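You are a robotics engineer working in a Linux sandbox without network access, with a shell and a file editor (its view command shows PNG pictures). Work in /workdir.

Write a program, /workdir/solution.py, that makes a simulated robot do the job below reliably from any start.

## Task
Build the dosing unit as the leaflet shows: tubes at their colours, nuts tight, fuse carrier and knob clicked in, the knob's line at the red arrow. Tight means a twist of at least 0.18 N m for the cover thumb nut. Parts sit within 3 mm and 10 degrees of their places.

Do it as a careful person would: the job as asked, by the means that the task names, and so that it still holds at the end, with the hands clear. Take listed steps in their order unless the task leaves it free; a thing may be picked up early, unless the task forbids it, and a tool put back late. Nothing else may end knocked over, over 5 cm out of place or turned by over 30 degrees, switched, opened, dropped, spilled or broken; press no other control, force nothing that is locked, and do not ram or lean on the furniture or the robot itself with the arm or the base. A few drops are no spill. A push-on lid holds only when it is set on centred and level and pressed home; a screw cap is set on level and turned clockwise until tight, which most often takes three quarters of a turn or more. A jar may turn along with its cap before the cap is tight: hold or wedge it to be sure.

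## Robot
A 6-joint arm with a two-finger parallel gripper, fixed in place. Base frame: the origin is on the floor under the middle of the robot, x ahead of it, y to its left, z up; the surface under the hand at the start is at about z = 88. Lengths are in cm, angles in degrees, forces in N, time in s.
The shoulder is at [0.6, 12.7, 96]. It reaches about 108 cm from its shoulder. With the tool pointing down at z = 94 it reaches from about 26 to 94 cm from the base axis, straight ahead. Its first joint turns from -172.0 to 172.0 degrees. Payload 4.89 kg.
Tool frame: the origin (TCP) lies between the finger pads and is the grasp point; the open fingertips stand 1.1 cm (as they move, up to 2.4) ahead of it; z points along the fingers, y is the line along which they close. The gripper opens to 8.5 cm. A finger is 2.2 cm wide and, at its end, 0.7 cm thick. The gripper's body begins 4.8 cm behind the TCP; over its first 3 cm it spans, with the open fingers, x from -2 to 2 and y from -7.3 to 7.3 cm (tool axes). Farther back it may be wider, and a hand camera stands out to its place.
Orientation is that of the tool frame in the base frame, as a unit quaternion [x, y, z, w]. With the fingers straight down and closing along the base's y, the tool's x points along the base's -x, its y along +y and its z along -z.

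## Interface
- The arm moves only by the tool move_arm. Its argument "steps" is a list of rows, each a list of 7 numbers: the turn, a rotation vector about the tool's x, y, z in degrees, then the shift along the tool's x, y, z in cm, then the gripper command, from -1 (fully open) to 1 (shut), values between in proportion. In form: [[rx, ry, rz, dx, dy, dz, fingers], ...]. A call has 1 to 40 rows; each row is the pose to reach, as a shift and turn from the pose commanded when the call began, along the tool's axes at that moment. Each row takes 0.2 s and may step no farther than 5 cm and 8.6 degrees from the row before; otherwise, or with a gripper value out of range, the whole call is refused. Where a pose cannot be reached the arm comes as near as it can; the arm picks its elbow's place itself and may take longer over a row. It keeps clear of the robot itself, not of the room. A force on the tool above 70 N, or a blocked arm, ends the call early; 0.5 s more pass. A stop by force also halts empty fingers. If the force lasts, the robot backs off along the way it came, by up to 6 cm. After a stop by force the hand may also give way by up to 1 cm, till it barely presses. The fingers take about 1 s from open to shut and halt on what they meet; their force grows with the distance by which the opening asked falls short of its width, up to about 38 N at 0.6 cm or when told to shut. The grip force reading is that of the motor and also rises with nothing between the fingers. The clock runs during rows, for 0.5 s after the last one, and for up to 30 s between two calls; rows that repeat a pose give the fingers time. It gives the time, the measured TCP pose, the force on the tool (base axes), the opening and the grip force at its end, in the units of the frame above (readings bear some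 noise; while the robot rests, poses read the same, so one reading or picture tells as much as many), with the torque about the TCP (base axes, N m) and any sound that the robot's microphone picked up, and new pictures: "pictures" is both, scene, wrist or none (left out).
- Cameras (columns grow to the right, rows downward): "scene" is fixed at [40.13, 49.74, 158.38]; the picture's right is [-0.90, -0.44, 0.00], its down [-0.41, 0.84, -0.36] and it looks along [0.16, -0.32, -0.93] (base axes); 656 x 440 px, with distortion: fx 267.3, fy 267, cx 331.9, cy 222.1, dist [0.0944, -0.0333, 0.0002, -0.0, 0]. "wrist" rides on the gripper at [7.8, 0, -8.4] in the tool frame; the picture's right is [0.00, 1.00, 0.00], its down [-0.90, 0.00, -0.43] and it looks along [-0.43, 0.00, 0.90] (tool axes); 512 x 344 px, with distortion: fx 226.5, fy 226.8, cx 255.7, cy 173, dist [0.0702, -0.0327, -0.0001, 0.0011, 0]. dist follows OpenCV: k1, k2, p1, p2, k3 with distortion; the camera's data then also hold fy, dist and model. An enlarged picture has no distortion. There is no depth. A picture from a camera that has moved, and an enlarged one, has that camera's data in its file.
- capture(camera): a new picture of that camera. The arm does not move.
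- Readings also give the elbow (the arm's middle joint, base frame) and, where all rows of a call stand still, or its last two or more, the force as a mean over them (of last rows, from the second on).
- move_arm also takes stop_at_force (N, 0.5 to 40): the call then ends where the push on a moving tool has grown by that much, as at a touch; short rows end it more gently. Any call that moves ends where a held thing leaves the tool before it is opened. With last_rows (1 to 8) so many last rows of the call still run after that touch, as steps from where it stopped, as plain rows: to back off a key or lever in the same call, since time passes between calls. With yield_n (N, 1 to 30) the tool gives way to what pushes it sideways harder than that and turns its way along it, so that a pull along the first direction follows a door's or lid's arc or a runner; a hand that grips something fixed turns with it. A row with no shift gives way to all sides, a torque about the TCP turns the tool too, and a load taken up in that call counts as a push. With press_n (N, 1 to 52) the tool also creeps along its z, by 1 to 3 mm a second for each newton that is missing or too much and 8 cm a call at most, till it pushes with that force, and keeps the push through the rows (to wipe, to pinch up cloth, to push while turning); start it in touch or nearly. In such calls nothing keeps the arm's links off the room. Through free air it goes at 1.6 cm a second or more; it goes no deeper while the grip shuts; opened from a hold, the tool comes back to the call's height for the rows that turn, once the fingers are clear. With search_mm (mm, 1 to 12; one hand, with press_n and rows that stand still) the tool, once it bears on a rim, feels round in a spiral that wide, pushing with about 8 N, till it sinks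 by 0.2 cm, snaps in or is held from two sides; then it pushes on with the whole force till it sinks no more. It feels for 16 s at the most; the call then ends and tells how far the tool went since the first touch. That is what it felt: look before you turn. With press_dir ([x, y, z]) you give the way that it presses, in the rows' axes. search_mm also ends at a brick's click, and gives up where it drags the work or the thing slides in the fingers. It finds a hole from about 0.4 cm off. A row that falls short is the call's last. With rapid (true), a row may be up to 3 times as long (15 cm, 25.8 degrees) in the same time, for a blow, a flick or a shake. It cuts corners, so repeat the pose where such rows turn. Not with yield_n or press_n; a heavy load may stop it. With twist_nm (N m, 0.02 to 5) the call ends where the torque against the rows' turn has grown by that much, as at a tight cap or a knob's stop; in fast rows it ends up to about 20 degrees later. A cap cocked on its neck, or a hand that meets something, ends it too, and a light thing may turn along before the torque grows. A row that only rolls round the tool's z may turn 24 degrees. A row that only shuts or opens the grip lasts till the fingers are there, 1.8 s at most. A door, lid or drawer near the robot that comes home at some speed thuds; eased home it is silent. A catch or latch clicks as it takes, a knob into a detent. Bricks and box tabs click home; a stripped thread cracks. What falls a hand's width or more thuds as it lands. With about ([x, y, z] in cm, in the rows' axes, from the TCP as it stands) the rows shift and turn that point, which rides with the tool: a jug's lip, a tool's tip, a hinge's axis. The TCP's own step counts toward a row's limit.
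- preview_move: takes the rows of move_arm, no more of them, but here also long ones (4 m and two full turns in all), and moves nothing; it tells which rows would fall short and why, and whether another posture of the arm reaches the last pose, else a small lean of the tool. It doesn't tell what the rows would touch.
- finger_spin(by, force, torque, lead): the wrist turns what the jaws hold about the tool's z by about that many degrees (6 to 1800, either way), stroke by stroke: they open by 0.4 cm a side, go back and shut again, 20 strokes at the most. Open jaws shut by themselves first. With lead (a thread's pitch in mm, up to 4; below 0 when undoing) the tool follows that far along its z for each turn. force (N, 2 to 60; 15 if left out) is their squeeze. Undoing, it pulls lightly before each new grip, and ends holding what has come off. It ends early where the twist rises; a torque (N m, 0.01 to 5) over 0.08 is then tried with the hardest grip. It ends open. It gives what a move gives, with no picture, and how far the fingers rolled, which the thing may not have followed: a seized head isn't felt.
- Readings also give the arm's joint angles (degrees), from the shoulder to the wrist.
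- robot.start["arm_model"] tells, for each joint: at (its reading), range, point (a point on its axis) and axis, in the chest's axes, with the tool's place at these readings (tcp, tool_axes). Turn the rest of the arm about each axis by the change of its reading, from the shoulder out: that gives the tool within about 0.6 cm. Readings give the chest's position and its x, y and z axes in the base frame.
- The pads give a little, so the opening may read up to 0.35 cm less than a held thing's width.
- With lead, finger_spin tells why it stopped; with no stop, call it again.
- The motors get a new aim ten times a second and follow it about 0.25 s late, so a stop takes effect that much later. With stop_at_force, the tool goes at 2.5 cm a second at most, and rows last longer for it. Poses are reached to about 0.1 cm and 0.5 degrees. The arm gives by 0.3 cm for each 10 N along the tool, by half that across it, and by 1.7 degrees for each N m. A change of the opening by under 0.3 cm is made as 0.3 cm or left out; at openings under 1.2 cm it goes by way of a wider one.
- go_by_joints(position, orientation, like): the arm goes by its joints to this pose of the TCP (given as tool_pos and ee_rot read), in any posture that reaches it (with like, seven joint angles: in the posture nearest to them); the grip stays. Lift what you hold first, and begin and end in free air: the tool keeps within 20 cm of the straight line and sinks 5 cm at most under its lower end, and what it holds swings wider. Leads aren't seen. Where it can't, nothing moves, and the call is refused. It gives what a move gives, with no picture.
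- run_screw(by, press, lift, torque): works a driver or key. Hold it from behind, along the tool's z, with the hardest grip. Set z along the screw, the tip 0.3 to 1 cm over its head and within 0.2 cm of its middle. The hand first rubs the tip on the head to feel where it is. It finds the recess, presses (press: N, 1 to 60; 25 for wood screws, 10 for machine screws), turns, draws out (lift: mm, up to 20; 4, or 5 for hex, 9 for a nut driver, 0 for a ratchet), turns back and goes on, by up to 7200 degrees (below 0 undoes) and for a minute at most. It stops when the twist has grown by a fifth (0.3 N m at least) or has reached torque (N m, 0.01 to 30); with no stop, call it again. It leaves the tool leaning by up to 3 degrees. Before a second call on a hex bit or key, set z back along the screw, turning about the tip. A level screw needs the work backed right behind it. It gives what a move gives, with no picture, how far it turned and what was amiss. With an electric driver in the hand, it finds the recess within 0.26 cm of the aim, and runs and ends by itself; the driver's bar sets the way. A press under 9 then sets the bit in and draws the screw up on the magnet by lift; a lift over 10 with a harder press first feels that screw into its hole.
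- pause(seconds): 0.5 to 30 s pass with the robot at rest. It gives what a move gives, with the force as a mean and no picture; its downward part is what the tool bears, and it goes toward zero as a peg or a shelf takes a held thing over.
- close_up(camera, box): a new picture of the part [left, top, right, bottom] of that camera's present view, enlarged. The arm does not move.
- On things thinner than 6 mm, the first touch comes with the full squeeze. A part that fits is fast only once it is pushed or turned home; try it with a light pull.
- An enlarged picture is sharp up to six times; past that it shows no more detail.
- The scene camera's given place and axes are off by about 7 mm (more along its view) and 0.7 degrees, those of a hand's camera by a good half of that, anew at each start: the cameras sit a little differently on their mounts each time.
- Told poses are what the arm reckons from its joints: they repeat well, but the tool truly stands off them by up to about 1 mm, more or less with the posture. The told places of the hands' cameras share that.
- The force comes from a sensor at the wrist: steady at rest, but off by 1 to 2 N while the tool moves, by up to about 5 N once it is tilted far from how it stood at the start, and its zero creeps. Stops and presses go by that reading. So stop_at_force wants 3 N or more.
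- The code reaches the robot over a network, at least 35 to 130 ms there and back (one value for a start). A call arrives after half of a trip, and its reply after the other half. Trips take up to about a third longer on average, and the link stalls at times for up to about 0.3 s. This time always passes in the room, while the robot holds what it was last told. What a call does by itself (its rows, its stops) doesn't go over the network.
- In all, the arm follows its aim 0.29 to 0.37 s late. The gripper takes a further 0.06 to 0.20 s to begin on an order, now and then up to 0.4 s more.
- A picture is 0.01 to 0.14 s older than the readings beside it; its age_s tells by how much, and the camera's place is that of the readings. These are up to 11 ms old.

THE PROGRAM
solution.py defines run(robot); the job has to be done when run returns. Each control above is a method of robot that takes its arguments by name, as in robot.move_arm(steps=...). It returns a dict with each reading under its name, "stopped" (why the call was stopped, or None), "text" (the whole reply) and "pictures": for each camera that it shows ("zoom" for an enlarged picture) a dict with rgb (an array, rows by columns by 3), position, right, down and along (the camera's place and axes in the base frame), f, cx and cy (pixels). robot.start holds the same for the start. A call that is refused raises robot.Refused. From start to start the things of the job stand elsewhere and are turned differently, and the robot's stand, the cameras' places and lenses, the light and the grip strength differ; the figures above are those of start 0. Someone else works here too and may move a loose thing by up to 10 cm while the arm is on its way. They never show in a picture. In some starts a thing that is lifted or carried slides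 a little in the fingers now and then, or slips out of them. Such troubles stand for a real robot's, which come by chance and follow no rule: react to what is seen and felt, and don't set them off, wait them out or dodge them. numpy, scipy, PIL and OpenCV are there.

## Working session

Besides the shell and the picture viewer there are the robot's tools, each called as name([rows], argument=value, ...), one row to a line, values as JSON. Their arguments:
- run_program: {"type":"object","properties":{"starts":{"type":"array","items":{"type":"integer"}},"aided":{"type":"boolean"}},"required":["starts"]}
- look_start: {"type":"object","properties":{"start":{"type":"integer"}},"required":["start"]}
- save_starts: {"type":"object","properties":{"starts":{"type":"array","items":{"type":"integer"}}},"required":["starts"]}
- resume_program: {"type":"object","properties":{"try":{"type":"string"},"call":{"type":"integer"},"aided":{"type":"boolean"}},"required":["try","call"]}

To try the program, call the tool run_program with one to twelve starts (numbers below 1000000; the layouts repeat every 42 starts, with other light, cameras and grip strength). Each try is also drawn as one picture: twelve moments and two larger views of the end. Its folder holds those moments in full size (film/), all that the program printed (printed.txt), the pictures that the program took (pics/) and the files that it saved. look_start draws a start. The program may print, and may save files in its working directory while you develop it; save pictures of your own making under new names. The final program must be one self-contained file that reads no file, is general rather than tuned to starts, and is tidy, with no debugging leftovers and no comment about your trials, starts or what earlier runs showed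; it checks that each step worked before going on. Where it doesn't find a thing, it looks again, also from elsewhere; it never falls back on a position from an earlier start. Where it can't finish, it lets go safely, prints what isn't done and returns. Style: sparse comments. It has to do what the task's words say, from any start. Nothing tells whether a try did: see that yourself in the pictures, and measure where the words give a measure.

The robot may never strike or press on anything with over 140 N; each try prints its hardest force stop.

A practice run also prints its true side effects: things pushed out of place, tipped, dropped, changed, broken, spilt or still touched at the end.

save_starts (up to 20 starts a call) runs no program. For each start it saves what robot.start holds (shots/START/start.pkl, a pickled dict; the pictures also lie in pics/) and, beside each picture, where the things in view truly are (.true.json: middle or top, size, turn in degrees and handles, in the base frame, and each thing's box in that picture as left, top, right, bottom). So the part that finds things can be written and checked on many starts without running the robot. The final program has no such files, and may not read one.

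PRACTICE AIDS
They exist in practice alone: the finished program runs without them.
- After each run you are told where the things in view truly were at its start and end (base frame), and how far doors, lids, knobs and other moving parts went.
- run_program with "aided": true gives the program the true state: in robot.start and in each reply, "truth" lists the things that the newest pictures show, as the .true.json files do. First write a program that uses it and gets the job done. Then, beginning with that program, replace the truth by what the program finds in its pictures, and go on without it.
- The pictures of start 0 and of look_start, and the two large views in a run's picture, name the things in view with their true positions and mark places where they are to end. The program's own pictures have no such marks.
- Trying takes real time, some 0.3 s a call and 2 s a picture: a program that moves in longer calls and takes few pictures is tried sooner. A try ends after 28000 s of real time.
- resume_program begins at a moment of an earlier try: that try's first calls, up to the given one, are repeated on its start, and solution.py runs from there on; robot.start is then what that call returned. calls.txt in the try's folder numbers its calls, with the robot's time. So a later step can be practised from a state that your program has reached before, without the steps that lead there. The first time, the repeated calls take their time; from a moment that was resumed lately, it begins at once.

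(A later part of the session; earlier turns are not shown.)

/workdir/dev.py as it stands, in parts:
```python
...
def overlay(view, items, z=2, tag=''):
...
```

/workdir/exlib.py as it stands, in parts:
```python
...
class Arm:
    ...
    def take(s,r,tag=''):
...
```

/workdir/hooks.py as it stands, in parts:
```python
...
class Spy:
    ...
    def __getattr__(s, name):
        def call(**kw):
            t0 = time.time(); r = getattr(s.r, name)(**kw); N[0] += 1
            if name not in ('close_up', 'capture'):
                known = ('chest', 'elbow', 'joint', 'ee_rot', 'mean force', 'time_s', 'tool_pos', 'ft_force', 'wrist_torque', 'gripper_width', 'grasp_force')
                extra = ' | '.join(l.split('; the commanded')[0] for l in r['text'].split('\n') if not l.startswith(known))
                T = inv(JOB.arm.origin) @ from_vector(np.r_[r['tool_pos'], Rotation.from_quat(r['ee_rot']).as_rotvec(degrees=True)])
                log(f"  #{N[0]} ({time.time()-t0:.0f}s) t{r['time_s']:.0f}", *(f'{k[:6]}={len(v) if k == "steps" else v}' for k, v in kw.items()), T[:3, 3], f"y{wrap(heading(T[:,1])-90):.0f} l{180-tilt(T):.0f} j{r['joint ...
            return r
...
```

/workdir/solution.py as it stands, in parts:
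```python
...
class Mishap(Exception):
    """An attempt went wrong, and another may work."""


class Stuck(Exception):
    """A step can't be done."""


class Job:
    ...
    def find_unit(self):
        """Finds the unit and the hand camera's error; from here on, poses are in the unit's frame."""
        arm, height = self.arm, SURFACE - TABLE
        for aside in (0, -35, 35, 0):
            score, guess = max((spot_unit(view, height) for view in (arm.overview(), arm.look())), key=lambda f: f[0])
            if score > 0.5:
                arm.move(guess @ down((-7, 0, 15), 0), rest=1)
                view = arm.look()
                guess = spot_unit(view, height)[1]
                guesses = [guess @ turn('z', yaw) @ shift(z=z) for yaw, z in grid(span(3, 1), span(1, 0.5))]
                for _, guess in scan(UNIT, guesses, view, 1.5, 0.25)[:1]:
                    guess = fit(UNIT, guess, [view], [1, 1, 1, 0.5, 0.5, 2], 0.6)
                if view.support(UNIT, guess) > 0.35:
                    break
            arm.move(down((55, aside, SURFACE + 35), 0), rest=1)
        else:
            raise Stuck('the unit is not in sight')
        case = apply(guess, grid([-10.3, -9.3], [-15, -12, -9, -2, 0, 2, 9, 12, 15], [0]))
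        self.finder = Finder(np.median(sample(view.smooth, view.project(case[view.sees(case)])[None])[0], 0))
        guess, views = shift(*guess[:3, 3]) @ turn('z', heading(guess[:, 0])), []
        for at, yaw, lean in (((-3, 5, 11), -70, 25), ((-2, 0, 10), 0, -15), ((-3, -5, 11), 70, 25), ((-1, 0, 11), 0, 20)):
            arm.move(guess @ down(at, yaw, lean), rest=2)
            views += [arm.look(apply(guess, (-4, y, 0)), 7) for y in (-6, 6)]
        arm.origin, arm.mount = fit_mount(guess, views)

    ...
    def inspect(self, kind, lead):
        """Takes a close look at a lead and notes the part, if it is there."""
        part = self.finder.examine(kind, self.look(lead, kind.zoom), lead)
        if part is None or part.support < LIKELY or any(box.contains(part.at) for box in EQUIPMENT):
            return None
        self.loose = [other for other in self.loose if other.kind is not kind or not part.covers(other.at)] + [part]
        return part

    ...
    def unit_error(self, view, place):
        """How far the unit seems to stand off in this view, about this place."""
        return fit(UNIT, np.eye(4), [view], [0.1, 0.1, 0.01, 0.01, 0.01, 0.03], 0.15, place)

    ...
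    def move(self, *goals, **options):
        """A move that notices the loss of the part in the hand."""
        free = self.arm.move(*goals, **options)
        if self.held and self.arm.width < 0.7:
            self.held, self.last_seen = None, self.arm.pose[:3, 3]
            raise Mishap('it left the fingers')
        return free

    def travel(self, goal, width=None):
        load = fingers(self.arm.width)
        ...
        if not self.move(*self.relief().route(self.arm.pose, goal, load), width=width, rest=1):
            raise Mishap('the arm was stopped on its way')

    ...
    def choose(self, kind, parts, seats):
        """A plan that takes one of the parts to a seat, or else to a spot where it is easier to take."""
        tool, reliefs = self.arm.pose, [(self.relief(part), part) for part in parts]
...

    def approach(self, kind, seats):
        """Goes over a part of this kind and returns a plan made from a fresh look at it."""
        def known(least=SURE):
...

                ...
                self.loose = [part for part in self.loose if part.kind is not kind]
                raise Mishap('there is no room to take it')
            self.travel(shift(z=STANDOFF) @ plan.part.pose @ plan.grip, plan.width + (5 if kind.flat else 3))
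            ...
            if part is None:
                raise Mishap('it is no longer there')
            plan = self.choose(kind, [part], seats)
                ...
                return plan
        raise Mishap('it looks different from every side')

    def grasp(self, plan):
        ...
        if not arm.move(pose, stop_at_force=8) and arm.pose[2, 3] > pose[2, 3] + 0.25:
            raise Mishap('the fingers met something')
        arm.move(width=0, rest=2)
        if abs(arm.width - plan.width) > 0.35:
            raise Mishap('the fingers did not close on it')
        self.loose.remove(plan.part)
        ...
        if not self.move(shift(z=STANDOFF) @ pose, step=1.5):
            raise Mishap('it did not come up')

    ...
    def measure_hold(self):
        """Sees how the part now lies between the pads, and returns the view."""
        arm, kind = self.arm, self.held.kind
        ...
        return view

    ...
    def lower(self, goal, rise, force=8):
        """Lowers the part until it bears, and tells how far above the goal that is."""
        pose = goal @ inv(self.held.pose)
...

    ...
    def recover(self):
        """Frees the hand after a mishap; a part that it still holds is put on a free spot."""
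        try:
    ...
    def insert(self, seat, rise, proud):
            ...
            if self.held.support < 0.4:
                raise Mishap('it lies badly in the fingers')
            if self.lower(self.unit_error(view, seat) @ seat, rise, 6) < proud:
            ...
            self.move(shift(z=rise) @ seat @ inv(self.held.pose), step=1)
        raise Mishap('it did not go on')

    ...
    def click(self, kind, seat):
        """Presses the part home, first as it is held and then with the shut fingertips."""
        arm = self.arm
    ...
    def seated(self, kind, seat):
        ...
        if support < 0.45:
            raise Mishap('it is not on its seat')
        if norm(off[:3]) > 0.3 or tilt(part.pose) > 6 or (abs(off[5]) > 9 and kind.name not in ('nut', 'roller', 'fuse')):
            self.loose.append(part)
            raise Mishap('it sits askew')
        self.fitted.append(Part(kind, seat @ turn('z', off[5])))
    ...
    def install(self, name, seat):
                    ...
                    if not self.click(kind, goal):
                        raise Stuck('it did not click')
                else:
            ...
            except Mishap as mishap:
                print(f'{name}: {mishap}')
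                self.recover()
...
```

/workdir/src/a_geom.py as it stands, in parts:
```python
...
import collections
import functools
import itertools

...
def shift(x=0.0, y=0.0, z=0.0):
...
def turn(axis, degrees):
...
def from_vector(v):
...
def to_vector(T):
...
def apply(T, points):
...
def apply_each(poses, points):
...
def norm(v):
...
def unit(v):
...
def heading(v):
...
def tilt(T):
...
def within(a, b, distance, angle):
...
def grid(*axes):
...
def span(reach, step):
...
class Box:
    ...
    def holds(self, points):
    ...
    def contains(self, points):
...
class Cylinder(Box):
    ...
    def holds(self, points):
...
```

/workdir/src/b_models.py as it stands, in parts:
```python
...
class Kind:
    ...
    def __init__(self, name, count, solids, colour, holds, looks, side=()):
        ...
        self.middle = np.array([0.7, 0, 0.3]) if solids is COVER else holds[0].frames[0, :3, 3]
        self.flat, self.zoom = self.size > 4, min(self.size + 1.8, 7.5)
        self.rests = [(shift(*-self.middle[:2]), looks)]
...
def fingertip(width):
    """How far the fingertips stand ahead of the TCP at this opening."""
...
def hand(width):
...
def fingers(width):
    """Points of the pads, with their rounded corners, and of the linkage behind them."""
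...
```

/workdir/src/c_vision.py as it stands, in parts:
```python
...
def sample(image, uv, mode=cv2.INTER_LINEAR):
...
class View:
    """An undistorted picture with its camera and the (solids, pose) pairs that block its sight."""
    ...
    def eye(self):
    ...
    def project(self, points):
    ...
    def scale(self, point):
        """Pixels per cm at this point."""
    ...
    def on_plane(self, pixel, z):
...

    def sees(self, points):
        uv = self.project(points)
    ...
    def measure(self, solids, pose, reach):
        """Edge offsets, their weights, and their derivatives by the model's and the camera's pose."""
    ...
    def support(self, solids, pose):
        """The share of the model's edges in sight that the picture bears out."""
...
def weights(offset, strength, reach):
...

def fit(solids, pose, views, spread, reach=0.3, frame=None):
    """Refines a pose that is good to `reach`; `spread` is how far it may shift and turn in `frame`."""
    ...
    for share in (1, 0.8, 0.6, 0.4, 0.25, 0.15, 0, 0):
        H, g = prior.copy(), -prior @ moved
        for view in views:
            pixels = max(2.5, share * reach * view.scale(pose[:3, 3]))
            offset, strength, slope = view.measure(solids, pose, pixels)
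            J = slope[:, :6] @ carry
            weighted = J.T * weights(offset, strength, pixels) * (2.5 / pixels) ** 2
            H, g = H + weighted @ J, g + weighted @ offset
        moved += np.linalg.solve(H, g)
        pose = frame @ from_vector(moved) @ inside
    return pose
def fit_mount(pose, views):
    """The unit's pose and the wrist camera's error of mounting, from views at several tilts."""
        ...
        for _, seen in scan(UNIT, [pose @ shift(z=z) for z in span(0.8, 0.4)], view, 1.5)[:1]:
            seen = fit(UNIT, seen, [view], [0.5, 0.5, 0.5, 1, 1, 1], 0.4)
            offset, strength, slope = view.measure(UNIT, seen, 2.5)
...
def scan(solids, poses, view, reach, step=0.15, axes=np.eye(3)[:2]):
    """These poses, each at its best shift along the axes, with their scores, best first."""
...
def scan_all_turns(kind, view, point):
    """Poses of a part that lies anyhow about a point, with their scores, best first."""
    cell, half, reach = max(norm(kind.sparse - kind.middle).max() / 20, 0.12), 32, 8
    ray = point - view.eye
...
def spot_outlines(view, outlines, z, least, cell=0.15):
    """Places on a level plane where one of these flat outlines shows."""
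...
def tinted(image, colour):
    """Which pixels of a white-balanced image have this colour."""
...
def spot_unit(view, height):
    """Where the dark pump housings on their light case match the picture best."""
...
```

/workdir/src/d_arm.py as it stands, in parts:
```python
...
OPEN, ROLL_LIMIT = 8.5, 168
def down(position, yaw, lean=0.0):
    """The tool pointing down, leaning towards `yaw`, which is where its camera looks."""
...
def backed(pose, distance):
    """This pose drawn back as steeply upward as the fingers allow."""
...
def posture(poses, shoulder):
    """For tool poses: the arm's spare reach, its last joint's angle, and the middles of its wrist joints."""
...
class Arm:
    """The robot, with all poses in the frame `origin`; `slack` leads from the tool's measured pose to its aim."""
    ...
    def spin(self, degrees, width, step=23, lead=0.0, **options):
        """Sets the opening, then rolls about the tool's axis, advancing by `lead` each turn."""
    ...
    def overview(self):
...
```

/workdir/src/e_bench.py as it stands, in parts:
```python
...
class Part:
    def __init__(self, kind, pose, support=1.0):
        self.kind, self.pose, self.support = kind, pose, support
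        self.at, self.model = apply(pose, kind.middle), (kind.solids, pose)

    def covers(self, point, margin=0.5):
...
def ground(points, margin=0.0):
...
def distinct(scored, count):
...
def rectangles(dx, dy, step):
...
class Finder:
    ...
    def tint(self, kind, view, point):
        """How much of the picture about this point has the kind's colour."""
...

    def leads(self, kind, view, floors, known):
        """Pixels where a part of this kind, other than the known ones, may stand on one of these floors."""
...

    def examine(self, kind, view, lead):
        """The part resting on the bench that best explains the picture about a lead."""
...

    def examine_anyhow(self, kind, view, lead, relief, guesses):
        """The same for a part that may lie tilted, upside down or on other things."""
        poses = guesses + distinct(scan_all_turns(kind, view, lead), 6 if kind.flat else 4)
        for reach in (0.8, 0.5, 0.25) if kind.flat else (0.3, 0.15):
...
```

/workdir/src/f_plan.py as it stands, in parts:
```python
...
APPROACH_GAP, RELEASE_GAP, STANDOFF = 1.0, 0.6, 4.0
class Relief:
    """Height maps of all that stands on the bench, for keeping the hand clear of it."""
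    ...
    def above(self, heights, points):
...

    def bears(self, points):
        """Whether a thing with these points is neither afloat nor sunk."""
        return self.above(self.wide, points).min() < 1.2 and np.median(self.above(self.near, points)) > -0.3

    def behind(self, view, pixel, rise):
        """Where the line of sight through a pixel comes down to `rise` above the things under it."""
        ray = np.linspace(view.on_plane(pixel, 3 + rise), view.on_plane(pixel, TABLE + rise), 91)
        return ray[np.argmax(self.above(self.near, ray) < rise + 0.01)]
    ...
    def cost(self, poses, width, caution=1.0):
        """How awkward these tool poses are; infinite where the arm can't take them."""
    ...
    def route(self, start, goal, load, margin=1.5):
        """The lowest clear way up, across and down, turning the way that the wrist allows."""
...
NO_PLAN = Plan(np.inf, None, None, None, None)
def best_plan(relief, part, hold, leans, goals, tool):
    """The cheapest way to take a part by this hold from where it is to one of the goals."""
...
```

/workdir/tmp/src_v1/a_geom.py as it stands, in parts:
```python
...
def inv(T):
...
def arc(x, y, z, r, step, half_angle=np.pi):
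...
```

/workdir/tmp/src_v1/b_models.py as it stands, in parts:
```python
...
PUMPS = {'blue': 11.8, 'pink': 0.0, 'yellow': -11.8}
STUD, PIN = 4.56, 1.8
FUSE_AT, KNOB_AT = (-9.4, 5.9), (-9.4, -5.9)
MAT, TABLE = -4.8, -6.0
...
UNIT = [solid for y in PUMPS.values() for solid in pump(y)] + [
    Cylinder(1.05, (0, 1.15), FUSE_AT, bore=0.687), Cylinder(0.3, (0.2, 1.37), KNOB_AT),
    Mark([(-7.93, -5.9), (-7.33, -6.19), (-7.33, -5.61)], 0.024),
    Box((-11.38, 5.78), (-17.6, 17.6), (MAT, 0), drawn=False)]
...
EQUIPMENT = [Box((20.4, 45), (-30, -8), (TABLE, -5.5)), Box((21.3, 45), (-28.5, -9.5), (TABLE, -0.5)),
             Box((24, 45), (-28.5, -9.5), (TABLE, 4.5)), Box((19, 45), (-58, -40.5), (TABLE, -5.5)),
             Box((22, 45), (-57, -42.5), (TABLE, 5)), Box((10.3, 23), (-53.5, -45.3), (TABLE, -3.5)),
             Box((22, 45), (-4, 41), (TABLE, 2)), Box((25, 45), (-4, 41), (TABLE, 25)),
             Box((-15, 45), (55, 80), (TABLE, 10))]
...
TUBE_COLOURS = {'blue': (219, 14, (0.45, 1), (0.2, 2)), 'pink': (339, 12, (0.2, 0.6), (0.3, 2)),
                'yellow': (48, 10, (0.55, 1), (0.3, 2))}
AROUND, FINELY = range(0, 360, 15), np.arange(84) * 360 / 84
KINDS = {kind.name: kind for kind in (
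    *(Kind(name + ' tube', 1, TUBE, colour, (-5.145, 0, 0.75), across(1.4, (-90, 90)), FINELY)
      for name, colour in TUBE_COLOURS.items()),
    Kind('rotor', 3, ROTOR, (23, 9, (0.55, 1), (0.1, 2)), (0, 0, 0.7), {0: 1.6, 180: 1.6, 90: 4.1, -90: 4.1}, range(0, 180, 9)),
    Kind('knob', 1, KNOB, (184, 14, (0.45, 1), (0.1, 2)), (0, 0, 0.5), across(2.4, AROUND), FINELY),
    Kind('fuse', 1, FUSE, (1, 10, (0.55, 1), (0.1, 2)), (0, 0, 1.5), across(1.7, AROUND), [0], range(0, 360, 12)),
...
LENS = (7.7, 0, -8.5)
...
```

```bash
cd /workdir && cat > src/g_job.py <<'E'
# ---------------------------------------------------------------- the job

SURFACE, LIKELY = 88.0, 0.55
STATIONS = [(7, -14), (7, 12), (7, 36), (-12, 32), (-28, 30), (-28, 0), (-28, -30), (-12, -32), (7, -38)]
SPOTS = grid([-21, -3, 12], [-32, -26, -12, 0, 12, 26, 32])
SLIGHT = (0, 10, -10, 20, -20, 30, -30)
STEEP = (*SLIGHT, 45, -45, 60, -60, 90, -90, 120, -120, 150, -150)

# From how far above and in front a part comes down, how proud it may then stand, and the turns at which it fits.
Fitting = collections.namedtuple('Fitting', 'rise front proud turns')
FITTINGS = {'rotor': Fitting(3.8, 0, 0.3, (0, 180)), 'roller': Fitting(2.4, 0, 0.35, AROUND),
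            'tube': Fitting(2.8, 0.1, 0.3, [0]), 'cover': Fitting(2.2, 0, 0.3, [0]),
            'nut': Fitting(1.9, 0, 0.8, range(0, 360, 20)), 'knob': Fitting(2.0, 0, 0.8, [0]),
            'fuse': Fitting(1.9, 0, 0.95, AROUND)}


class Mishap(Exception):
    """An attempt went wrong, and another may work."""


class Stuck(Exception):
    """A step can't be done."""


class Job:
    def __init__(self, robot):
        self.arm, self.finder = Arm(robot), None
        self.loose, self.fitted, self.failed = [], [], []
        self.held = None
        self.last_seen = np.zeros(3)

    # ------------------------------------------------------------ looking

    def find_unit(self):
        """Returns the unit's rough pose and a view of all of it."""
        arm, height = self.arm, SURFACE - TABLE
        for aside in (0, -35, 35, 0):
            score, guess = max((spot_unit(view, height) for view in (arm.overview(), arm.look())), key=lambda f: f[0])
            if score > 0.5:
                arm.move(guess @ down((-7, 0, 15), 0), rest=1)
                view = arm.look()
                guess = spot_unit(view, height)[1]
                guesses = [guess @ turn('z', yaw) @ shift(z=z) for yaw, z in grid(span(3, 1), span(1, 0.5))]
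                for _, guess in scan(UNIT, guesses, view, 1.5, 0.25)[:1]:
                    guess = fit(UNIT, guess, view, [1, 1, 1, 0.5, 0.5, 2], 0.6)
                if view.support(UNIT, guess) > 0.35:
                    return guess, view
            arm.move(down((55, aside, SURFACE + 35), 0), rest=1)
        raise Stuck('the unit is not in sight')

    def study_unit(self):
        """Takes the unit's frame for all later poses, and returns the labels' colours and the arrow's heading."""
        arm, (guess, view) = self.arm, self.find_unit()
        white = np.median(view.colours(apply(guess, grid([-10.3, -9.3], [-15, -12, -9, -2, 0, 2, 9, 12, 15], [0]))), (0, 1))
        labels = [view.colours(apply(guess, grid(LABEL + span(0.6, 0.3), y + span(3, 0.2), [0]))) / white for y in PUMPS]
        colours = max(itertools.permutations(TUBE_COLOURS),
                      key=lambda names: sum(tinted(label, TUBE_COLOURS[name]).sum() for label, name in zip(labels, names)))
        guess, views = shift(*guess[:3, 3]) @ turn('z', heading(guess[:, 0])), []
        for at, yaw, lean in (((-3, 5, 11), -70, 25), ((-2, 0, 10), 0, -15), ((-3, -5, 11), 70, 25), ((-1, 0, 11), 0, 20)):
            arm.move(guess @ down(at, yaw, lean), rest=2)
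            views += [arm.look(apply(guess, (-4, y, 0)), 7) for y in (-6, 6)]
        self.finder, (arm.origin, arm.mount) = Finder(white), fit_mount(guess, views)
        knob, dial = np.array([*KNOB_AT, 0]), arc(0, 0, 0, 1.85, 0.03)[:, :3]
        redness = self.look(knob, 3).colours(knob + dial)[0] / white @ [1, -1, 0]
        return colours, heading(dial[redness > 0.5 * redness.max()].sum(0))

    def look(self, point, radius):
        near = [part.model for part in self.fitted if norm(part.at - point) < 9]
        return self.arm.look(point, radius, [(UNIT, np.eye(4)), *near])

    def known(self, kind):
        """The loose parts of this kind; the doubtful ones only if there are no others."""
        parts = [part for part in self.loose if part.kind is kind]
        return [part for part in parts if part.sure] or parts

    def missing(self, kind):
        return sum(part.kind is kind and part.sure for part in self.loose + self.fitted) < kind.count

    def inspect(self, kind, lead, astray=False, guesses=()):
        """Takes a close look at a lead and notes the part, if it is there."""
        view = self.look(lead, kind.zoom)
        part = self.finder.examine(kind, view, lead)
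        if astray and part.support < 0.87:
            relief = self.relief(*(other for other in self.loose if other.kind is kind and other.covers(lead)))
            other = self.finder.examine_anyhow(kind, view, lead, relief, list(guesses))
            part = other if other.support > part.support + 0.08 else part
        part.support -= 0.06 * sum(norm(pose[:2, 3] - part.at[:2]) < 2.5 for pose in self.failed)
        if part.support < LIKELY or any(other.kind is kind and norm(other.at - part.at) < 1 for other in self.fitted):
            return None
        part.astray = astray
        self.loose = [other for other in self.loose if other.kind is not kind or not part.covers(other.at)] + [part]
        return part

    def glance(self, astray=None):
        """Notes the missing parts that show from here. The kind `astray` is sought in any place and pose."""
        view, relief = self.arm.look(blockers=[(UNIT, np.eye(4))]), self.relief(*self.loose)
        for kind in filter(self.missing, KINDS.values()):
            alike = [part for part in self.loose + self.fitted if part.kind is kind and part.sure]
            for pixel in self.finder.leads(kind, view, alike, kind is astray):
                lead = relief.behind(view, pixel, kind.middle[2])
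                if kind.grey and any(part.sure and part.covers(lead) and (part.kind is kind or not part.kind.flat)
                                     for part in self.loose + alike):
                    continue
                if self.missing(kind) and lead[0] < 23 and abs(lead[1]) < 58 and view.sees(lead[None])[0]:
                    if kind is astray or lead[2] < -1:
                        self.inspect(kind, lead, kind is astray)

    def survey(self, enough, astray=None, yaws=(0,)):
        """Looks from over the place last seen and then from all over the bench, until it has seen enough."""
        for yaw in yaws:
            pose = down((*self.last_seen[:2], 12), yaw)
            stations = [pose] + [down((*at, 12), yaw) @ shift(x=-LENS[0]) for at in STATIONS]
            stations += [down((0, y, 12), yaw) for y in (-10, 10) if astray]
            while stations and not enough():
                near = self.last_seen if astray else pose[:3, 3]
                pose = stations.pop(np.argmin([norm(station[:3, 3] - near) for station in stations]))
                while posture(pose, self.arm.shoulder)[0] < 1.5:
                    pose = shift(*unit(self.arm.shoulder - pose[:3, 3])[:2] / 2) @ pose
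                with contextlib.suppress(Mishap):
                    self.travel(pose, OPEN)
                self.glance(astray)

    def unit_error(self, view, place):
        """How far the unit seems to stand off in this view, about this place."""
        return fit(UNIT, np.eye(4), view, [0.1, 0.1, 0.01, 0.01, 0.01, 0.03], 0.15, place)

    # ------------------------------------------------------------ handling

    def relief(self, *without):
        return Relief([part for part in self.loose + self.fitted if part not in without], self.arm.shoulder, self.failed)

    def move(self, *goals, **options):
        """A move that notices the loss of the part in the hand."""
        free = self.arm.move(*goals, **options)
        if self.held and (self.arm.width < 0.25 or 'left the tool' in self.arm.reply['text']):
            self.held, self.last_seen = None, self.arm.pose[:3, 3]
            raise Mishap('it left the fingers')
        return free

    def travel(self, goal, width=None):
        load = fingers(self.arm.width)
        load = np.vstack([load, apply(self.held.pose, self.held.kind.sparse) if self.held else fingers(width)])
        if not self.move(*self.relief().route(self.arm.pose, goal, load), width=width, rest=1):
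            self.failed.append(goal)
            raise Mishap('the arm was stopped on its way')

    @staticmethod
    def set_downs(relief, part, rest):
        """Poses at this rest on the free, level spots of the bench that are nearest to a part."""
        if tilt(rest) < 30:
            rests = [turn('z', yaw) @ rest for yaw in AROUND]
        else:
            rolls = (0, 180) if part.kind.name == 'rotor' else np.arange(0, 360, 30) - heading(part.pose[2])
            rests = [turn('z', yaw) @ rest @ turn('z', roll) for yaw in (-20, 0, 20) for roll in rolls]
        spots, free = np.c_[SPOTS, ground(SPOTS)], []
        for spot in sorted(spots, key=lambda spot: norm(spot - part.at) + 2 * max(spot[0], 0) + abs(spot[1]) / 2):
            poses = shift(*spot) @ np.array(rests)
            cells = relief.cells(apply_each(poses, part.kind.sparse))
            level = ((relief.wide[cells] < spot[2] + 0.1) & (relief.near[cells] > spot[2] - 0.1)).all(1)
            if level.any():
                free.append(poses[level])
        return [pose for poses in free[:4] for pose in poses]

    def choose(self, kind, parts, seats):
        """A plan that takes one of the parts to a seat, or else to a spot where it is easier to take."""
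        on_unit = [part for part in parts if part.at[2] > -1]
        tool, reliefs = self.arm.pose, [(self.relief(part), part) for part in on_unit or parts]
        plans = [best_plan(relief, part, kind.holds[0], (0,) if kind.name == 'nut' else SLIGHT, seats, tool)
                 for relief, part in reliefs if tilt(part.pose) < 50]
        for (rest, _), hold in itertools.product(kind.rests, kind.holds):
            if all(plan is NO_PLAN for plan in plans):
                plans = [best_plan(relief, part, hold, STEEP, self.set_downs(relief, part, rest), tool) for relief, part in reliefs]
        return min(plans, key=lambda plan: plan.cost)

    def approach(self, kind, seats):
        """Goes over a part of this kind and returns a plan made from a fresh look at it."""
        self.survey(lambda: any(part.sure for part in self.known(kind)), kind, (0,) if self.known(kind) else (0, 90, -90))
        if not self.known(kind):
            raise Stuck(f'no {kind.name} is in sight')
        plan = self.choose(kind, self.known(kind), seats)
        for _ in range(4):
            if plan is NO_PLAN:
                self.loose = [part for part in self.loose if part.kind is not kind]
                raise Mishap('there is no room to take it')
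            self.travel(backed(plan.part.pose @ plan.grip, STANDOFF), min(plan.width + (5 if kind.flat else 3), OPEN))
            self.loose.remove(plan.part)
            self.last_seen = plan.part.at
            part = self.inspect(kind, plan.part.at, plan.part.astray, [plan.part.pose])
            if part is None:
                raise Mishap('it is no longer there')
            plan = self.choose(kind, [part], seats)
            if plan is not NO_PLAN and within(self.arm.pose, backed(part.pose @ plan.grip, STANDOFF), 1.2, 22):
                return plan
        raise Mishap('it looks different from every side')

    def grasp(self, plan):
        arm, pose = self.arm, plan.part.pose @ plan.grip
        self.failed.append(pose)
        arm.move(backed(pose, 2.5), width=plan.width + APPROACH_GAP, rest=1)
        if not arm.move(pose, stop_at_force=8) and not within(arm.pose, pose, 0.3, 5):
            raise Mishap('the fingers met something')
        arm.move(width=0, rest=2)
        if abs(arm.width - plan.width) > 0.35:
            raise Mishap('the fingers did not close on it')
        self.failed.pop()
        self.loose.remove(plan.part)
        self.held = Part(plan.part.kind, inv(arm.pose) @ plan.part.pose)
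        if not self.move(shift(z=STANDOFF) @ pose, step=1.5):
            raise Mishap('it did not come up')

    def release(self):
        arm, self.held = self.arm, None
        arm.move(width=min(arm.width + RELEASE_GAP, OPEN), rest=2)
        arm.move(backed(arm.pose, np.clip(12 - arm.pose[2, 3], 0, STANDOFF)), step=1.5)

    def measure_hold(self):
        """Sees how the part now lies between the pads, and returns the view."""
        arm, kind = self.arm, self.held.kind
        pads, expected = arm.pose @ shift(z=fingertip(arm.width) - 0.6), arm.pose @ self.held.pose
        view = self.look(apply(expected, (0, 0, 0.5)), kind.zoom)
        turns = span(8, 4) if kind.name in ('nut', 'knob') else [0]
        swung = [pads @ turn('y', a) @ inv(pads) @ expected @ turn('z', b) for a in span(36, 3 if kind.flat else 6) for b in turns]
        guesses = [expected] + distinct(scan(kind.solids, swung, view, 1.2, 0.12, pads[:3, ::2].T), 1)
        for _, pose in scan(kind.solids, [expected @ turn('z', b) for b in turns], view, 0.18, 0.06, pads[:3, :2].T)[:1]:
            guesses[0] = pose
        poses = [fit(kind.solids, guess, view, [0.15, 0.03, 0.15, 0.5, 3, 3], frame=pads) for guess in guesses]
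        if abs((inv(arm.pose) @ poses[0])[2, 3] - self.held.pose[2, 3]) < 0.12 and not kind.flat:
            poses[0] = fit(kind.solids, guesses[0], view, [0.15, 0.03, 0.003, 0.5, 3, 3], frame=pads)
        supports = [view.support(kind.solids, pose) for pose in poses]
        best = -1 if supports[-1] > supports[0] + 0.08 else 0
        self.held = Part(kind, inv(arm.pose) @ poses[best], supports[best])
        view.blockers.append((kind.solids, poses[best]))
        return view

    def hover(self, goal):
        """Brings the part to a goal in free air and returns a view from there."""
        for _ in range(3):
            self.travel(goal @ inv(self.held.pose))
            view = self.measure_hold()
            if within(self.arm.pose @ self.held.pose, goal, 0.3, 4):
                break
        return view

    def lower(self, goal, rise, force, front=0.0):
        """Lowers the part until it bears, and tells how far above the goal that is."""
        pose = goal @ inv(self.held.pose)
        self.move(shift(-front, 0, rise) @ pose)
        way = [(-front, 0, 0.55 * rise), (0, 0, 0.35 * rise), (0, 0, -0.2 - 0.035 * force)]
        self.move(*(shift(*at) @ pose for at in way), step=0.3, stop_at_force=force)
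        return self.arm.pose[2, 3] - pose[2, 3]

    def set_down(self, goal):
        part = Part(self.held.kind, goal)
        self.hover(shift(z=1.5) @ goal)
        self.lower(goal, 1.5, 4)
        self.release()
        part.astray = True
        self.loose.append(part)

    def recover(self):
        """Frees the hand after a mishap; a part that it still holds is put on a free spot."""
        with contextlib.suppress(Mishap):
            if self.held:
                relief, part = self.relief(), Part(self.held.kind, self.arm.pose @ self.held.pose)
                goals = np.array([goal for rest, _ in part.kind.rests for goal in self.set_downs(relief, part, rest)])
                costs = relief.cost(goals.reshape(-1, 4, 4) @ inv(self.held.pose), self.arm.width)
                if np.isfinite(costs).any():
                    return self.set_down(goals[costs.argmin()])
        if self.held:
            self.arm.move(shift(z=TABLE - self.arm.pose[2, 3]) @ self.arm.pose, step=0.5, stop_at_force=4)
        self.release()

    # ------------------------------------------------------------ assembling

    def insert(self, seat, fitting):
        """Lowers the part on to its seat, and returns the seat as it was seen from close by."""
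        for force in (6, 8, 10, 12):
            seen = self.unit_error(self.hover(shift(z=fitting.rise) @ seat), seat) @ seat
            if self.held.support < 0.4:
                raise Mishap('it lies badly in the fingers')
            if self.lower(seen, fitting.rise, force, fitting.front) < fitting.proud:
                return seen
            self.move(shift(z=fitting.rise) @ seat @ inv(self.held.pose), step=1)
        raise Mishap('it did not go on')

    def tighten(self, seat):
        """Runs the nut down in long strokes, then turns it on in small steps while reading the twist."""
        arm, self.held = self.arm, None
        for _ in range(12):
            height = max(arm.pose[2, 3], seat[2, 3] + fingertip(2.5) + 0.3)
            arm.move(width=3.4)
            arm.move(down((*seat[:2, 3], height), heading(arm.pose[:, 1]) - 90))
            arm.spin(-ROLL_LIMIT - arm.roll, 3.4)
            free = arm.spin(2 * ROLL_LIMIT, 0, lead=0.1, twist_nm=0.08)
            if arm.width < 2:
                raise Mishap('it came off the stud')
            if not free:
                break
        arm.spin(min(-arm.roll, 0), 3.4)
        zero, twists = np.mean([arm.twist() for _ in range(4)]), []
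        while len(twists) < 40 and sum(twists[-2:]) < 0.5:
            arm.spin(3, 0, step=2)
            twists.append(abs(arm.reply['wrist_torque'][2] - zero))
        self.release()
        if 'crack' in arm.heard:
            raise Stuck('a thread is stripped')
        if sorted(twists)[-2:][0] < 0.2:
            raise Stuck('a nut did not come tight')

    def click(self, kind, seat):
        """Presses the part home, first as it is held and then with the shut fingertips."""
        arm = self.arm
        if 'snap' not in arm.heard:
            self.move(shift(z=-0.7) @ seat @ inv(self.held.pose), step=0.15, stop_at_force=18)
        self.release()
        for force in (30, 40):
            if 'snap' not in arm.heard:
                pose = down(apply(seat, (0, 0, kind.height + fingertip(0))), heading(arm.pose[:, 1]) - 90)
                arm.move(shift(z=2.5) @ pose, width=0, rest=3)
                arm.move(shift(z=-1.5) @ pose, step=0.2, stop_at_force=force)
                if force == 40 and 'snap' not in arm.heard:
                    arm.move(rest=12, press_n=52)
                arm.move(shift(z=3) @ pose)
        if 'snap' not in arm.heard:
            raise Mishap('it did not click')

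    def seated(self, kind, seat):
        """Looks at a part that was let go of on its seat, and notes it as fitted."""
        self.arm.move(width=OPEN)
        view = self.look(apply(seat, (0, 0, 1)), kind.zoom)
        turns = kind.looks if kind.name in ('nut', 'knob') else [0]
        spread = [0.1, 0.1, 0.2, 2, 2, 5] if kind.flat else [0.03, 0.03, 0.3, 1, 1, 5]
        guesses = distinct(scan(kind.solids, [seat @ turn('z', a) for a in turns], view, 1.8, 0.15, np.eye(3)[2:]), 1)
        poses = [fit(kind.solids, guess, view, spread) for guess in [seat] + guesses]
        pose = max(poses, key=lambda pose: view.support(kind.solids, pose))
        if view.support(kind.solids, pose) < 0.45:
            raise Mishap('it is not on its seat')
        view.blockers.append((kind.solids, pose))
        off = to_vector(inv(self.unit_error(view, seat) @ seat) @ pose)
        if norm(off[:3]) > 0.3 or norm(off[3:5]) > 6 or (abs(off[5]) > 9 and kind.name not in ('nut', 'roller', 'fuse')):
            raise Mishap('it sits askew')
        self.fitted.append(Part(kind, seat @ turn('z', off[5])))
        return self.fitted[-1].pose

    def install(self, name, seat):
        kind, fitting = KINDS[name], FITTINGS[name.split()[-1]]
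        for _ in range(14):
            try:
                plan = self.approach(kind, [seat @ turn('z', a) for a in fitting.turns])
                self.grasp(plan)
                if not within(plan.goal, seat, 1, 360):
                    self.set_down(plan.goal)
                    continue
                self.arm.heard, self.last_seen = '', seat[:3, 3]
                seen = self.insert(plan.goal, fitting)
                if name in ('knob', 'fuse'):
                    self.click(kind, seen)
                elif name == 'nut':
                    self.tighten(seen)
                else:
                    self.release()
                return self.seated(kind, plan.goal)
            except Mishap as mishap:
                print(f'{name}: {mishap}')
                self.recover()
                self.survey(lambda: not self.missing(kind), kind)
        raise Stuck(f'the {name} did not go on')

    def build(self):
        colours, arrow = self.study_unit()
        self.survey(lambda: not any(map(self.missing, KINDS.values())))
        rotors = [self.install('rotor', shift(0, y, 0.06)) for y in PUMPS]
        for rotor, x in itertools.product(rotors, (PIN, -PIN)):
            self.install('roller', shift(*apply(rotor, (x, 0, 0.35))))
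        for colour, y in zip(colours, PUMPS):
            self.install(colour + ' tube', shift(0, y, 0.8))
        for y in PUMPS:
            self.install('cover', shift(0, y, 2.6))
        for y in PUMPS:
            self.install('nut', shift(STUD, y, 2.9))
        self.install('knob', shift(*KNOB_AT, 0.2) @ turn('z', arrow))
        self.install('fuse', shift(*FUSE_AT))

    def leave(self):
        """Lets go of anything held and lifts the open hand clear."""
        if self.finder:
            self.recover()
            with contextlib.suppress(Mishap):
                self.travel(down((-18, 0, 14), 0), OPEN)

    def undone(self):
        left = {name: kind.count - sum(part.kind is kind for part in self.fitted) for name, kind in KINDS.items()}
        return ', '.join(f'{count} x {name}' for name, count in left.items() if count)


def run(robot):
    job = Job(robot)
    try:
        job.build()
        print('The dosing unit is built.')
    except (Stuck, robot.Refused) as reason:
        print(f'Not finished: {reason}. Not fitted: {job.undone()}.')
    job.leave()
E
cat > ed.py <<'E'
def sub(p, a, b):
    p=p if '.' in p else __import__('glob').glob(f'/workdir/src/{p}_*.py')[0]
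    s=open(p).read(); assert a in s, (p, a[:60]); open(p,'w').write(s.replace(a,b))
def between(p, a, b, new):
    p=p if '.' in p else __import__('glob').glob(f'/workdir/src/{p}_*.py')[0]
    s=open(p).read(); i=s.index(a); j=s.index(b,i) if b else len(s); open(p,'w').write(s[:i]+new+s[j:])
E
python3 - <<'E'
from ed import *
sub('a','import functools\n','import contextlib\nimport functools\n')
sub('c','def fit(solids, pose, views,','def fit(solids, pose, view,')
between('c','        H, g = prior.copy()','        pose = frame @ from_vector(moved)','''        pixels = max(2.5, share * reach * view.scale(pose[:3, 3]))
        offset, strength, slope = view.measure(solids, pose, pixels)
        J = slope[:, :6] @ carry
        weighted = J.T * weights(offset, strength, pixels) * (2.5 / pixels) ** 2
        moved += np.linalg.solve(prior + weighted @ J, weighted @ offset - prior @ moved)
''')
sub('c','seen, [view],','seen, view,')
sub('e',', [view],',', view,')
sub('c','''    def sees(self''','''    def colours(self, points):
        return sample(self.smooth, self.project(points)[None])

    def sees(self''')
sub('e','''        self.at, self.model = apply(pose, kind.middle), (kind.solids, pose)
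''','''        self.at, self.model, self.astray = apply(pose, kind.middle), (kind.solids, pose), False

    @property
    def sure(self):
        return self.support > (0.72 if self.kind.grey and not self.kind.flat else 0.6)
''')
sub('b',"self.flat, self.zoom = self.size > 4, min(self.size + 1.8, 7.5)","self.flat, self.grey, self.zoom = self.size > 4, colour[2][1] < 0.3, min(self.size + 1.8, 7.5)")
between('e','    def leads(self','    def examine(','''    def leads(self, kind, view, known, astray):
        """Pixels where a part of this kind may be, besides the known ones."""
        if not kind.grey:
            mask = np.uint8(tinted(view.smooth / self.white, kind.colour))
            for part in known:
                hull = cv2.convexHull(np.int32(np.clip(view.project(apply(part.pose, kind.sparse)), -999, 999)))
                cv2.polylines(cv2.fillConvexPoly(mask, hull, 0), [hull], True, 0, int(0.6 * view.scale(part.at)) + 1)
            _, _, stats, middles = cv2.connectedComponentsWithStats(mask)
            return [middle for middle, area in zip(middles[1:], stats[1:, cv2.CC_STAT_AREA])
                    if area > (4 if kind.flat else 0.7) * view.scale(view.on_plane(middle, MAT)) ** 2]
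        if kind.flat:
            shapes, rise, share = [(rectangles(4.7, 4.2, 4) + rectangles(4.5, 4, 4), 0.25)], 0.3, 0.6 if astray else 0.8
        else:
            shapes, rise, share = [([arc(0, 0, 0, kind.size, 0.1)], 0.25)], kind.height, 0.5
            shapes += [(rectangles(kind.size, kind.height / 2, 15), 0.36)] * astray
        points = [point for floor in ((MAT, 1.5) if astray else (MAT,)) for outlines, least in shapes
                  for point in spot_outlines(view, outlines, floor + rise, least) if self.tint(kind, view, point) > share]
        pixels = [view.project(point + (0, 0, kind.middle[2] - rise)) for point in points]
        return [pixel for k, pixel in enumerate(pixels) if all(norm(pixel - other) > 7 for other in pixels[:k])]

''')
E
cat > tmp/t1.py <<'E'
exec(open('/workdir/load.py').read())
cv2.setNumThreads(1)
R=Relief([],np.array([-60,0,2.]),[])
seen=collections.Counter(); ims=[]
for run in ('014_start39','014_start1','014_start18'):
    for r in records(run):
        if r['tag'].startswith('ex_') and r['pose'] is not None and float(r['tag'].split()[-1])>.7:
            key=(run,r['kind'].split()[-1],tilt(r['pose'])>8); seen[key]+=1
            if seen[key]>1: continue
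            k=KINDS[r['kind']]; v=viewof(r); t=time.time()
            p=Finder(r['white']).examine_anyhow(k,v,r['lead'],R,[])
            print(run[-2:],r['n'],r['tag'],f'{v.scale(r["lead"]):.0f}px tilt{tilt(r["pose"]):.0f} -> {p.support:.2f}',p.at-apply(r['pose'],k.middle),f'{tilt(inv(r["pose"])@p.pose):.0f} {time.time()-t:.1f}s')
E
cat >> load.py <<'E'
def records(run):
    with open(f'/workdir/runs/{run}/views.pkl','rb') as f:
        while True:
            try: yield pickle.load(f)
            except EOFError: return
def viewof(r):
    C=r['camera']
    return View(dict(rgb=cv2.imdecode(r['png'],1),position=C[:3,3],right=C[:3,0],down=C[:3,1],along=C[:3,2],f=r['f'],cx=r['centre'][0],cy=r['centre'][1]),
                blockers=[(hand(r['w']),r['tool']),(UNIT,np.eye(4))]+[(KINDS[n].solids,p) for n,p in r['fitted']])
E
export OMP_NUM_THREADS=1 OPENBLAS_NUM_THREADS=1; python3 tmp/t1.py
```

```text
39 19 ex_rotor 0.79 33px tilt0 -> 0.79 [ 0.06  0.06 -0.06] 0 2.5s
39 20 ex_knob 0.92 39px tilt0 -> 0.93 [ 0.14 -0.09 -0.62] 180 1.7s
39 21 ex_cover 0.84 17px tilt1 -> 0.75 [ 3.29 -1.81  1.83] 151 2.6s
39 22 ex_nut 0.88 38px tilt0 -> 0.88 [ 0.07 -0.08 -0.47] 180 0.9s
39 24 ex_roller 0.97 43px tilt0 -> 0.97 [ 0.05  0.02 -0.8 ] 179 0.4s
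39 33 ex_blue tube 0.88 17px tilt0 -> 0.88 [ 0.  0. -0.] 0 2.0s
39 45 ex_pink tube 0.72 19px tilt8 -> 0.00 [ 11.09 -23.81   5.43] 8 1.9s
39 60 ex_fuse 0.98 40px tilt0 -> 0.98 [ 0.14  0.04 -0.13] 0 0.5s
39 203 ex_roller 0.76 29px tilt90 -> 0.19 [ 2.23  1.75 -1.14] 113 0.4s
t1 21 ex_rotor 0.84 40px tilt0 -> 0.85 [ 0.05  0.01 -0.03] 0 2.5s
t1 22 ex_knob 0.94 38px tilt0 -> 0.57 [ 0.53 -0.46  0.46] 32 1.7s
t1 24 ex_nut 0.91 38px tilt0 -> 0.92 [ 0.08 -0.1  -0.48] 180 0.8s
t1 26 ex_roller 0.97 42px tilt0 -> 0.97 [ 0.08  0.05 -0.07] 1 0.5s
t1 38 ex_pink tube 0.89 19px tilt2 -> 0.48 [ 2.18 -0.99  3.06] 108 2.0s
t1 49 ex_fuse 0.92 31px tilt90 -> 0.96 [ 0.01 -0.02 -0.04] 1 0.4s
t1 52 ex_cover 0.89 22px tilt8 -> 0.87 [ 0.06 -0.01 -0.3 ] 180 2.9s
t1 329 ex_cover 0.72 23px tilt0 -> 0.75 [-0.   -0.   -0.31] 180 3.1s
t1 489 ex_fuse 0.96 65px tilt0 -> 0.57 [-0.05  0.02  0.09] 7 0.7s
18 19 ex_rotor 0.91 39px tilt0 -> 0.91 [ 0.09  0.04 -0.08] 0 2.5s
18 22 ex_knob 0.97 42px tilt0 -> 0.97 [ 0.24 -0.11 -0.69] 180 1.8s
18 23 ex_cover 0.86 17px tilt0 -> 0.65 [ 2.96 -2.2   1.52] 151 2.7s
18 24 ex_nut 0.92 38px tilt0 -> 0.93 [ 0.06 -0.07 -0.06] 0 0.9s
18 26 ex_roller 0.97 38px tilt0 -> 0.97 [ 0.03  0.04 -0.03] 1 0.4s
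18 33 ex_blue tube 0.92 16px tilt0 -> 0.92 [ 0.  0. -0.] 0 2.0s
18 48 ex_roller 0.85 45px tilt90 -> 0.87 [ 0.77  0.08 -0.01] 180 0.5s
18 51 ex_fuse 0.94 30px tilt90 -> 0.00 [ 3.88 35.15  5.94] 90 0.3s
18 55 ex_cover 0.85 23px tilt13 -> 0.84 [ 0.08 -0.01 -0.15] 1 2.9s
```

```bash
cd /workdir && python3 - <<'E'
from ed import *
between('f','    def bears(self','    def behind(','''    def bears(self, points):
        """Whether a thing with these points is borne on all sides, and not sunk."""
        feet = points[self.above(self.wide, points) < 0.8] - points.mean(0)
        borne = (feet @ arc(0, 0, 0, 1, 0.5)[:, :3].T > -0.6).any(0).all()
        return borne and np.median(self.above(self.near, points)) > -0.3

''')
sub('c','0.12), 32, 8','0.12), 32, 12')
between('e','        poses = guesses + distinct(scan_all_turns','    @staticmethod','''        poses = [*guesses]
        for flipped, found in itertools.groupby(sorted(scan_all_turns(kind, view, lead), key=lambda f: tilt(f[1]) > 60),
                                                key=lambda f: tilt(f[1]) > 60):
            poses += distinct(found, 4)
        for reach in (0.8, 0.5, 0.25) if kind.flat else (0.3, 0.2):
            poses = [fit(kind.solids, pose, view, [0.5, 0.5, 0.5, 8, 8, 8], reach, pose @ shift(*kind.middle)) for pose in poses]
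        if kind.name in ('roller', 'nut'):
            poses = [pose @ shift(z=kind.height) @ turn('x', 180) if tilt(pose) > 90 else pose for pose in poses]
        return self.likeliest(kind, view, [pose for pose in poses if relief.bears(apply(pose, kind.sparse))])

    def likeliest(self, kind, view, poses):
        """A part that is upside down shows fewer of its marks, so it has to fit better."""
        parts = [Part(kind, pose, view.support(kind.solids, pose) - 0.1 * (tilt(pose) > 120)) for pose in poses]
        parts = [part for part in parts if self.tint(kind, view, part.at) > 0.35 and not any(box.contains(part.at) for box in EQUIPMENT)]
        return max(parts, key=lambda part: part.support, default=Part(kind, np.eye(4), 0))

''')
sub('e','''        poses = [*guesses]
        for flipped, found in itertools.groupby(sorted(scan_all_turns(kind, view, lead), key=lambda f: tilt(f[1]) > 60),
                                                key=lambda f: tilt(f[1]) > 60):
            poses += distinct(found, 4)
''','''        poses, scored = list(guesses), scan_all_turns(kind, view, lead)
        for low, high, count in ((0, 25, 3), (25, 120, 3), (120, 180, 2)):
            poses += distinct([found for found in scored if low <= tilt(found[1]) <= high], count)
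''')
sub('g','relief, list(guesses))','relief, guesses)')
sub('tmp/t1.py',"            print(run[-2:]","            if p.support<float(r['tag'].split()[-1])-.06 or norm(p.at-apply(r['pose'],k.middle))>.4: ims.append(overlay(v,[p.model],tag=f'{run[-2:]} {r[\"n\"]}')); cv2.imwrite(f'tmp/x{len(ims)}.jpg',ims[-1]); print(run[-2:]")
E
export OMP_NUM_THREADS=1 OPENBLAS_NUM_THREADS=1; rm -f tmp/x*.jpg; python3 tmp/t1.py; python3 mont.py 3 440 tmp/x*.jpg
```

```text
39 21 ex_cover 0.84 17px tilt1 -> 0.64 [ 3.41 -1.75  1.87] 151 4.0s
39 45 ex_pink tube 0.72 19px tilt8 -> 0.00 [ 11.09 -23.81   5.43] 8 2.9s
39 203 ex_roller 0.76 29px tilt90 -> 0.23 [ 1.75  1.19 -0.89] 60 0.5s
t1 22 ex_knob 0.94 38px tilt0 -> 0.00 [-11.88  18.57   4.8 ] 0 2.5s
t1 38 ex_pink tube 0.89 19px tilt2 -> 0.00 [  2.37 -37.65   4.75] 2 3.0s
t1 489 ex_fuse 0.96 65px tilt0 -> 0.77 [-0.04  0.02  0.07] 2 1.0s
18 23 ex_cover 0.86 17px tilt0 -> 0.45 [ 6.04  1.34 -0.73] 37 4.1s
18 48 ex_roller 0.85 45px tilt90 -> 0.86 [ 0.77  0.08 -0.01] 180 0.6s
18 51 ex_fuse 0.94 30px tilt90 -> 0.00 [ 3.88 35.15  5.94] 90 0.4s
```

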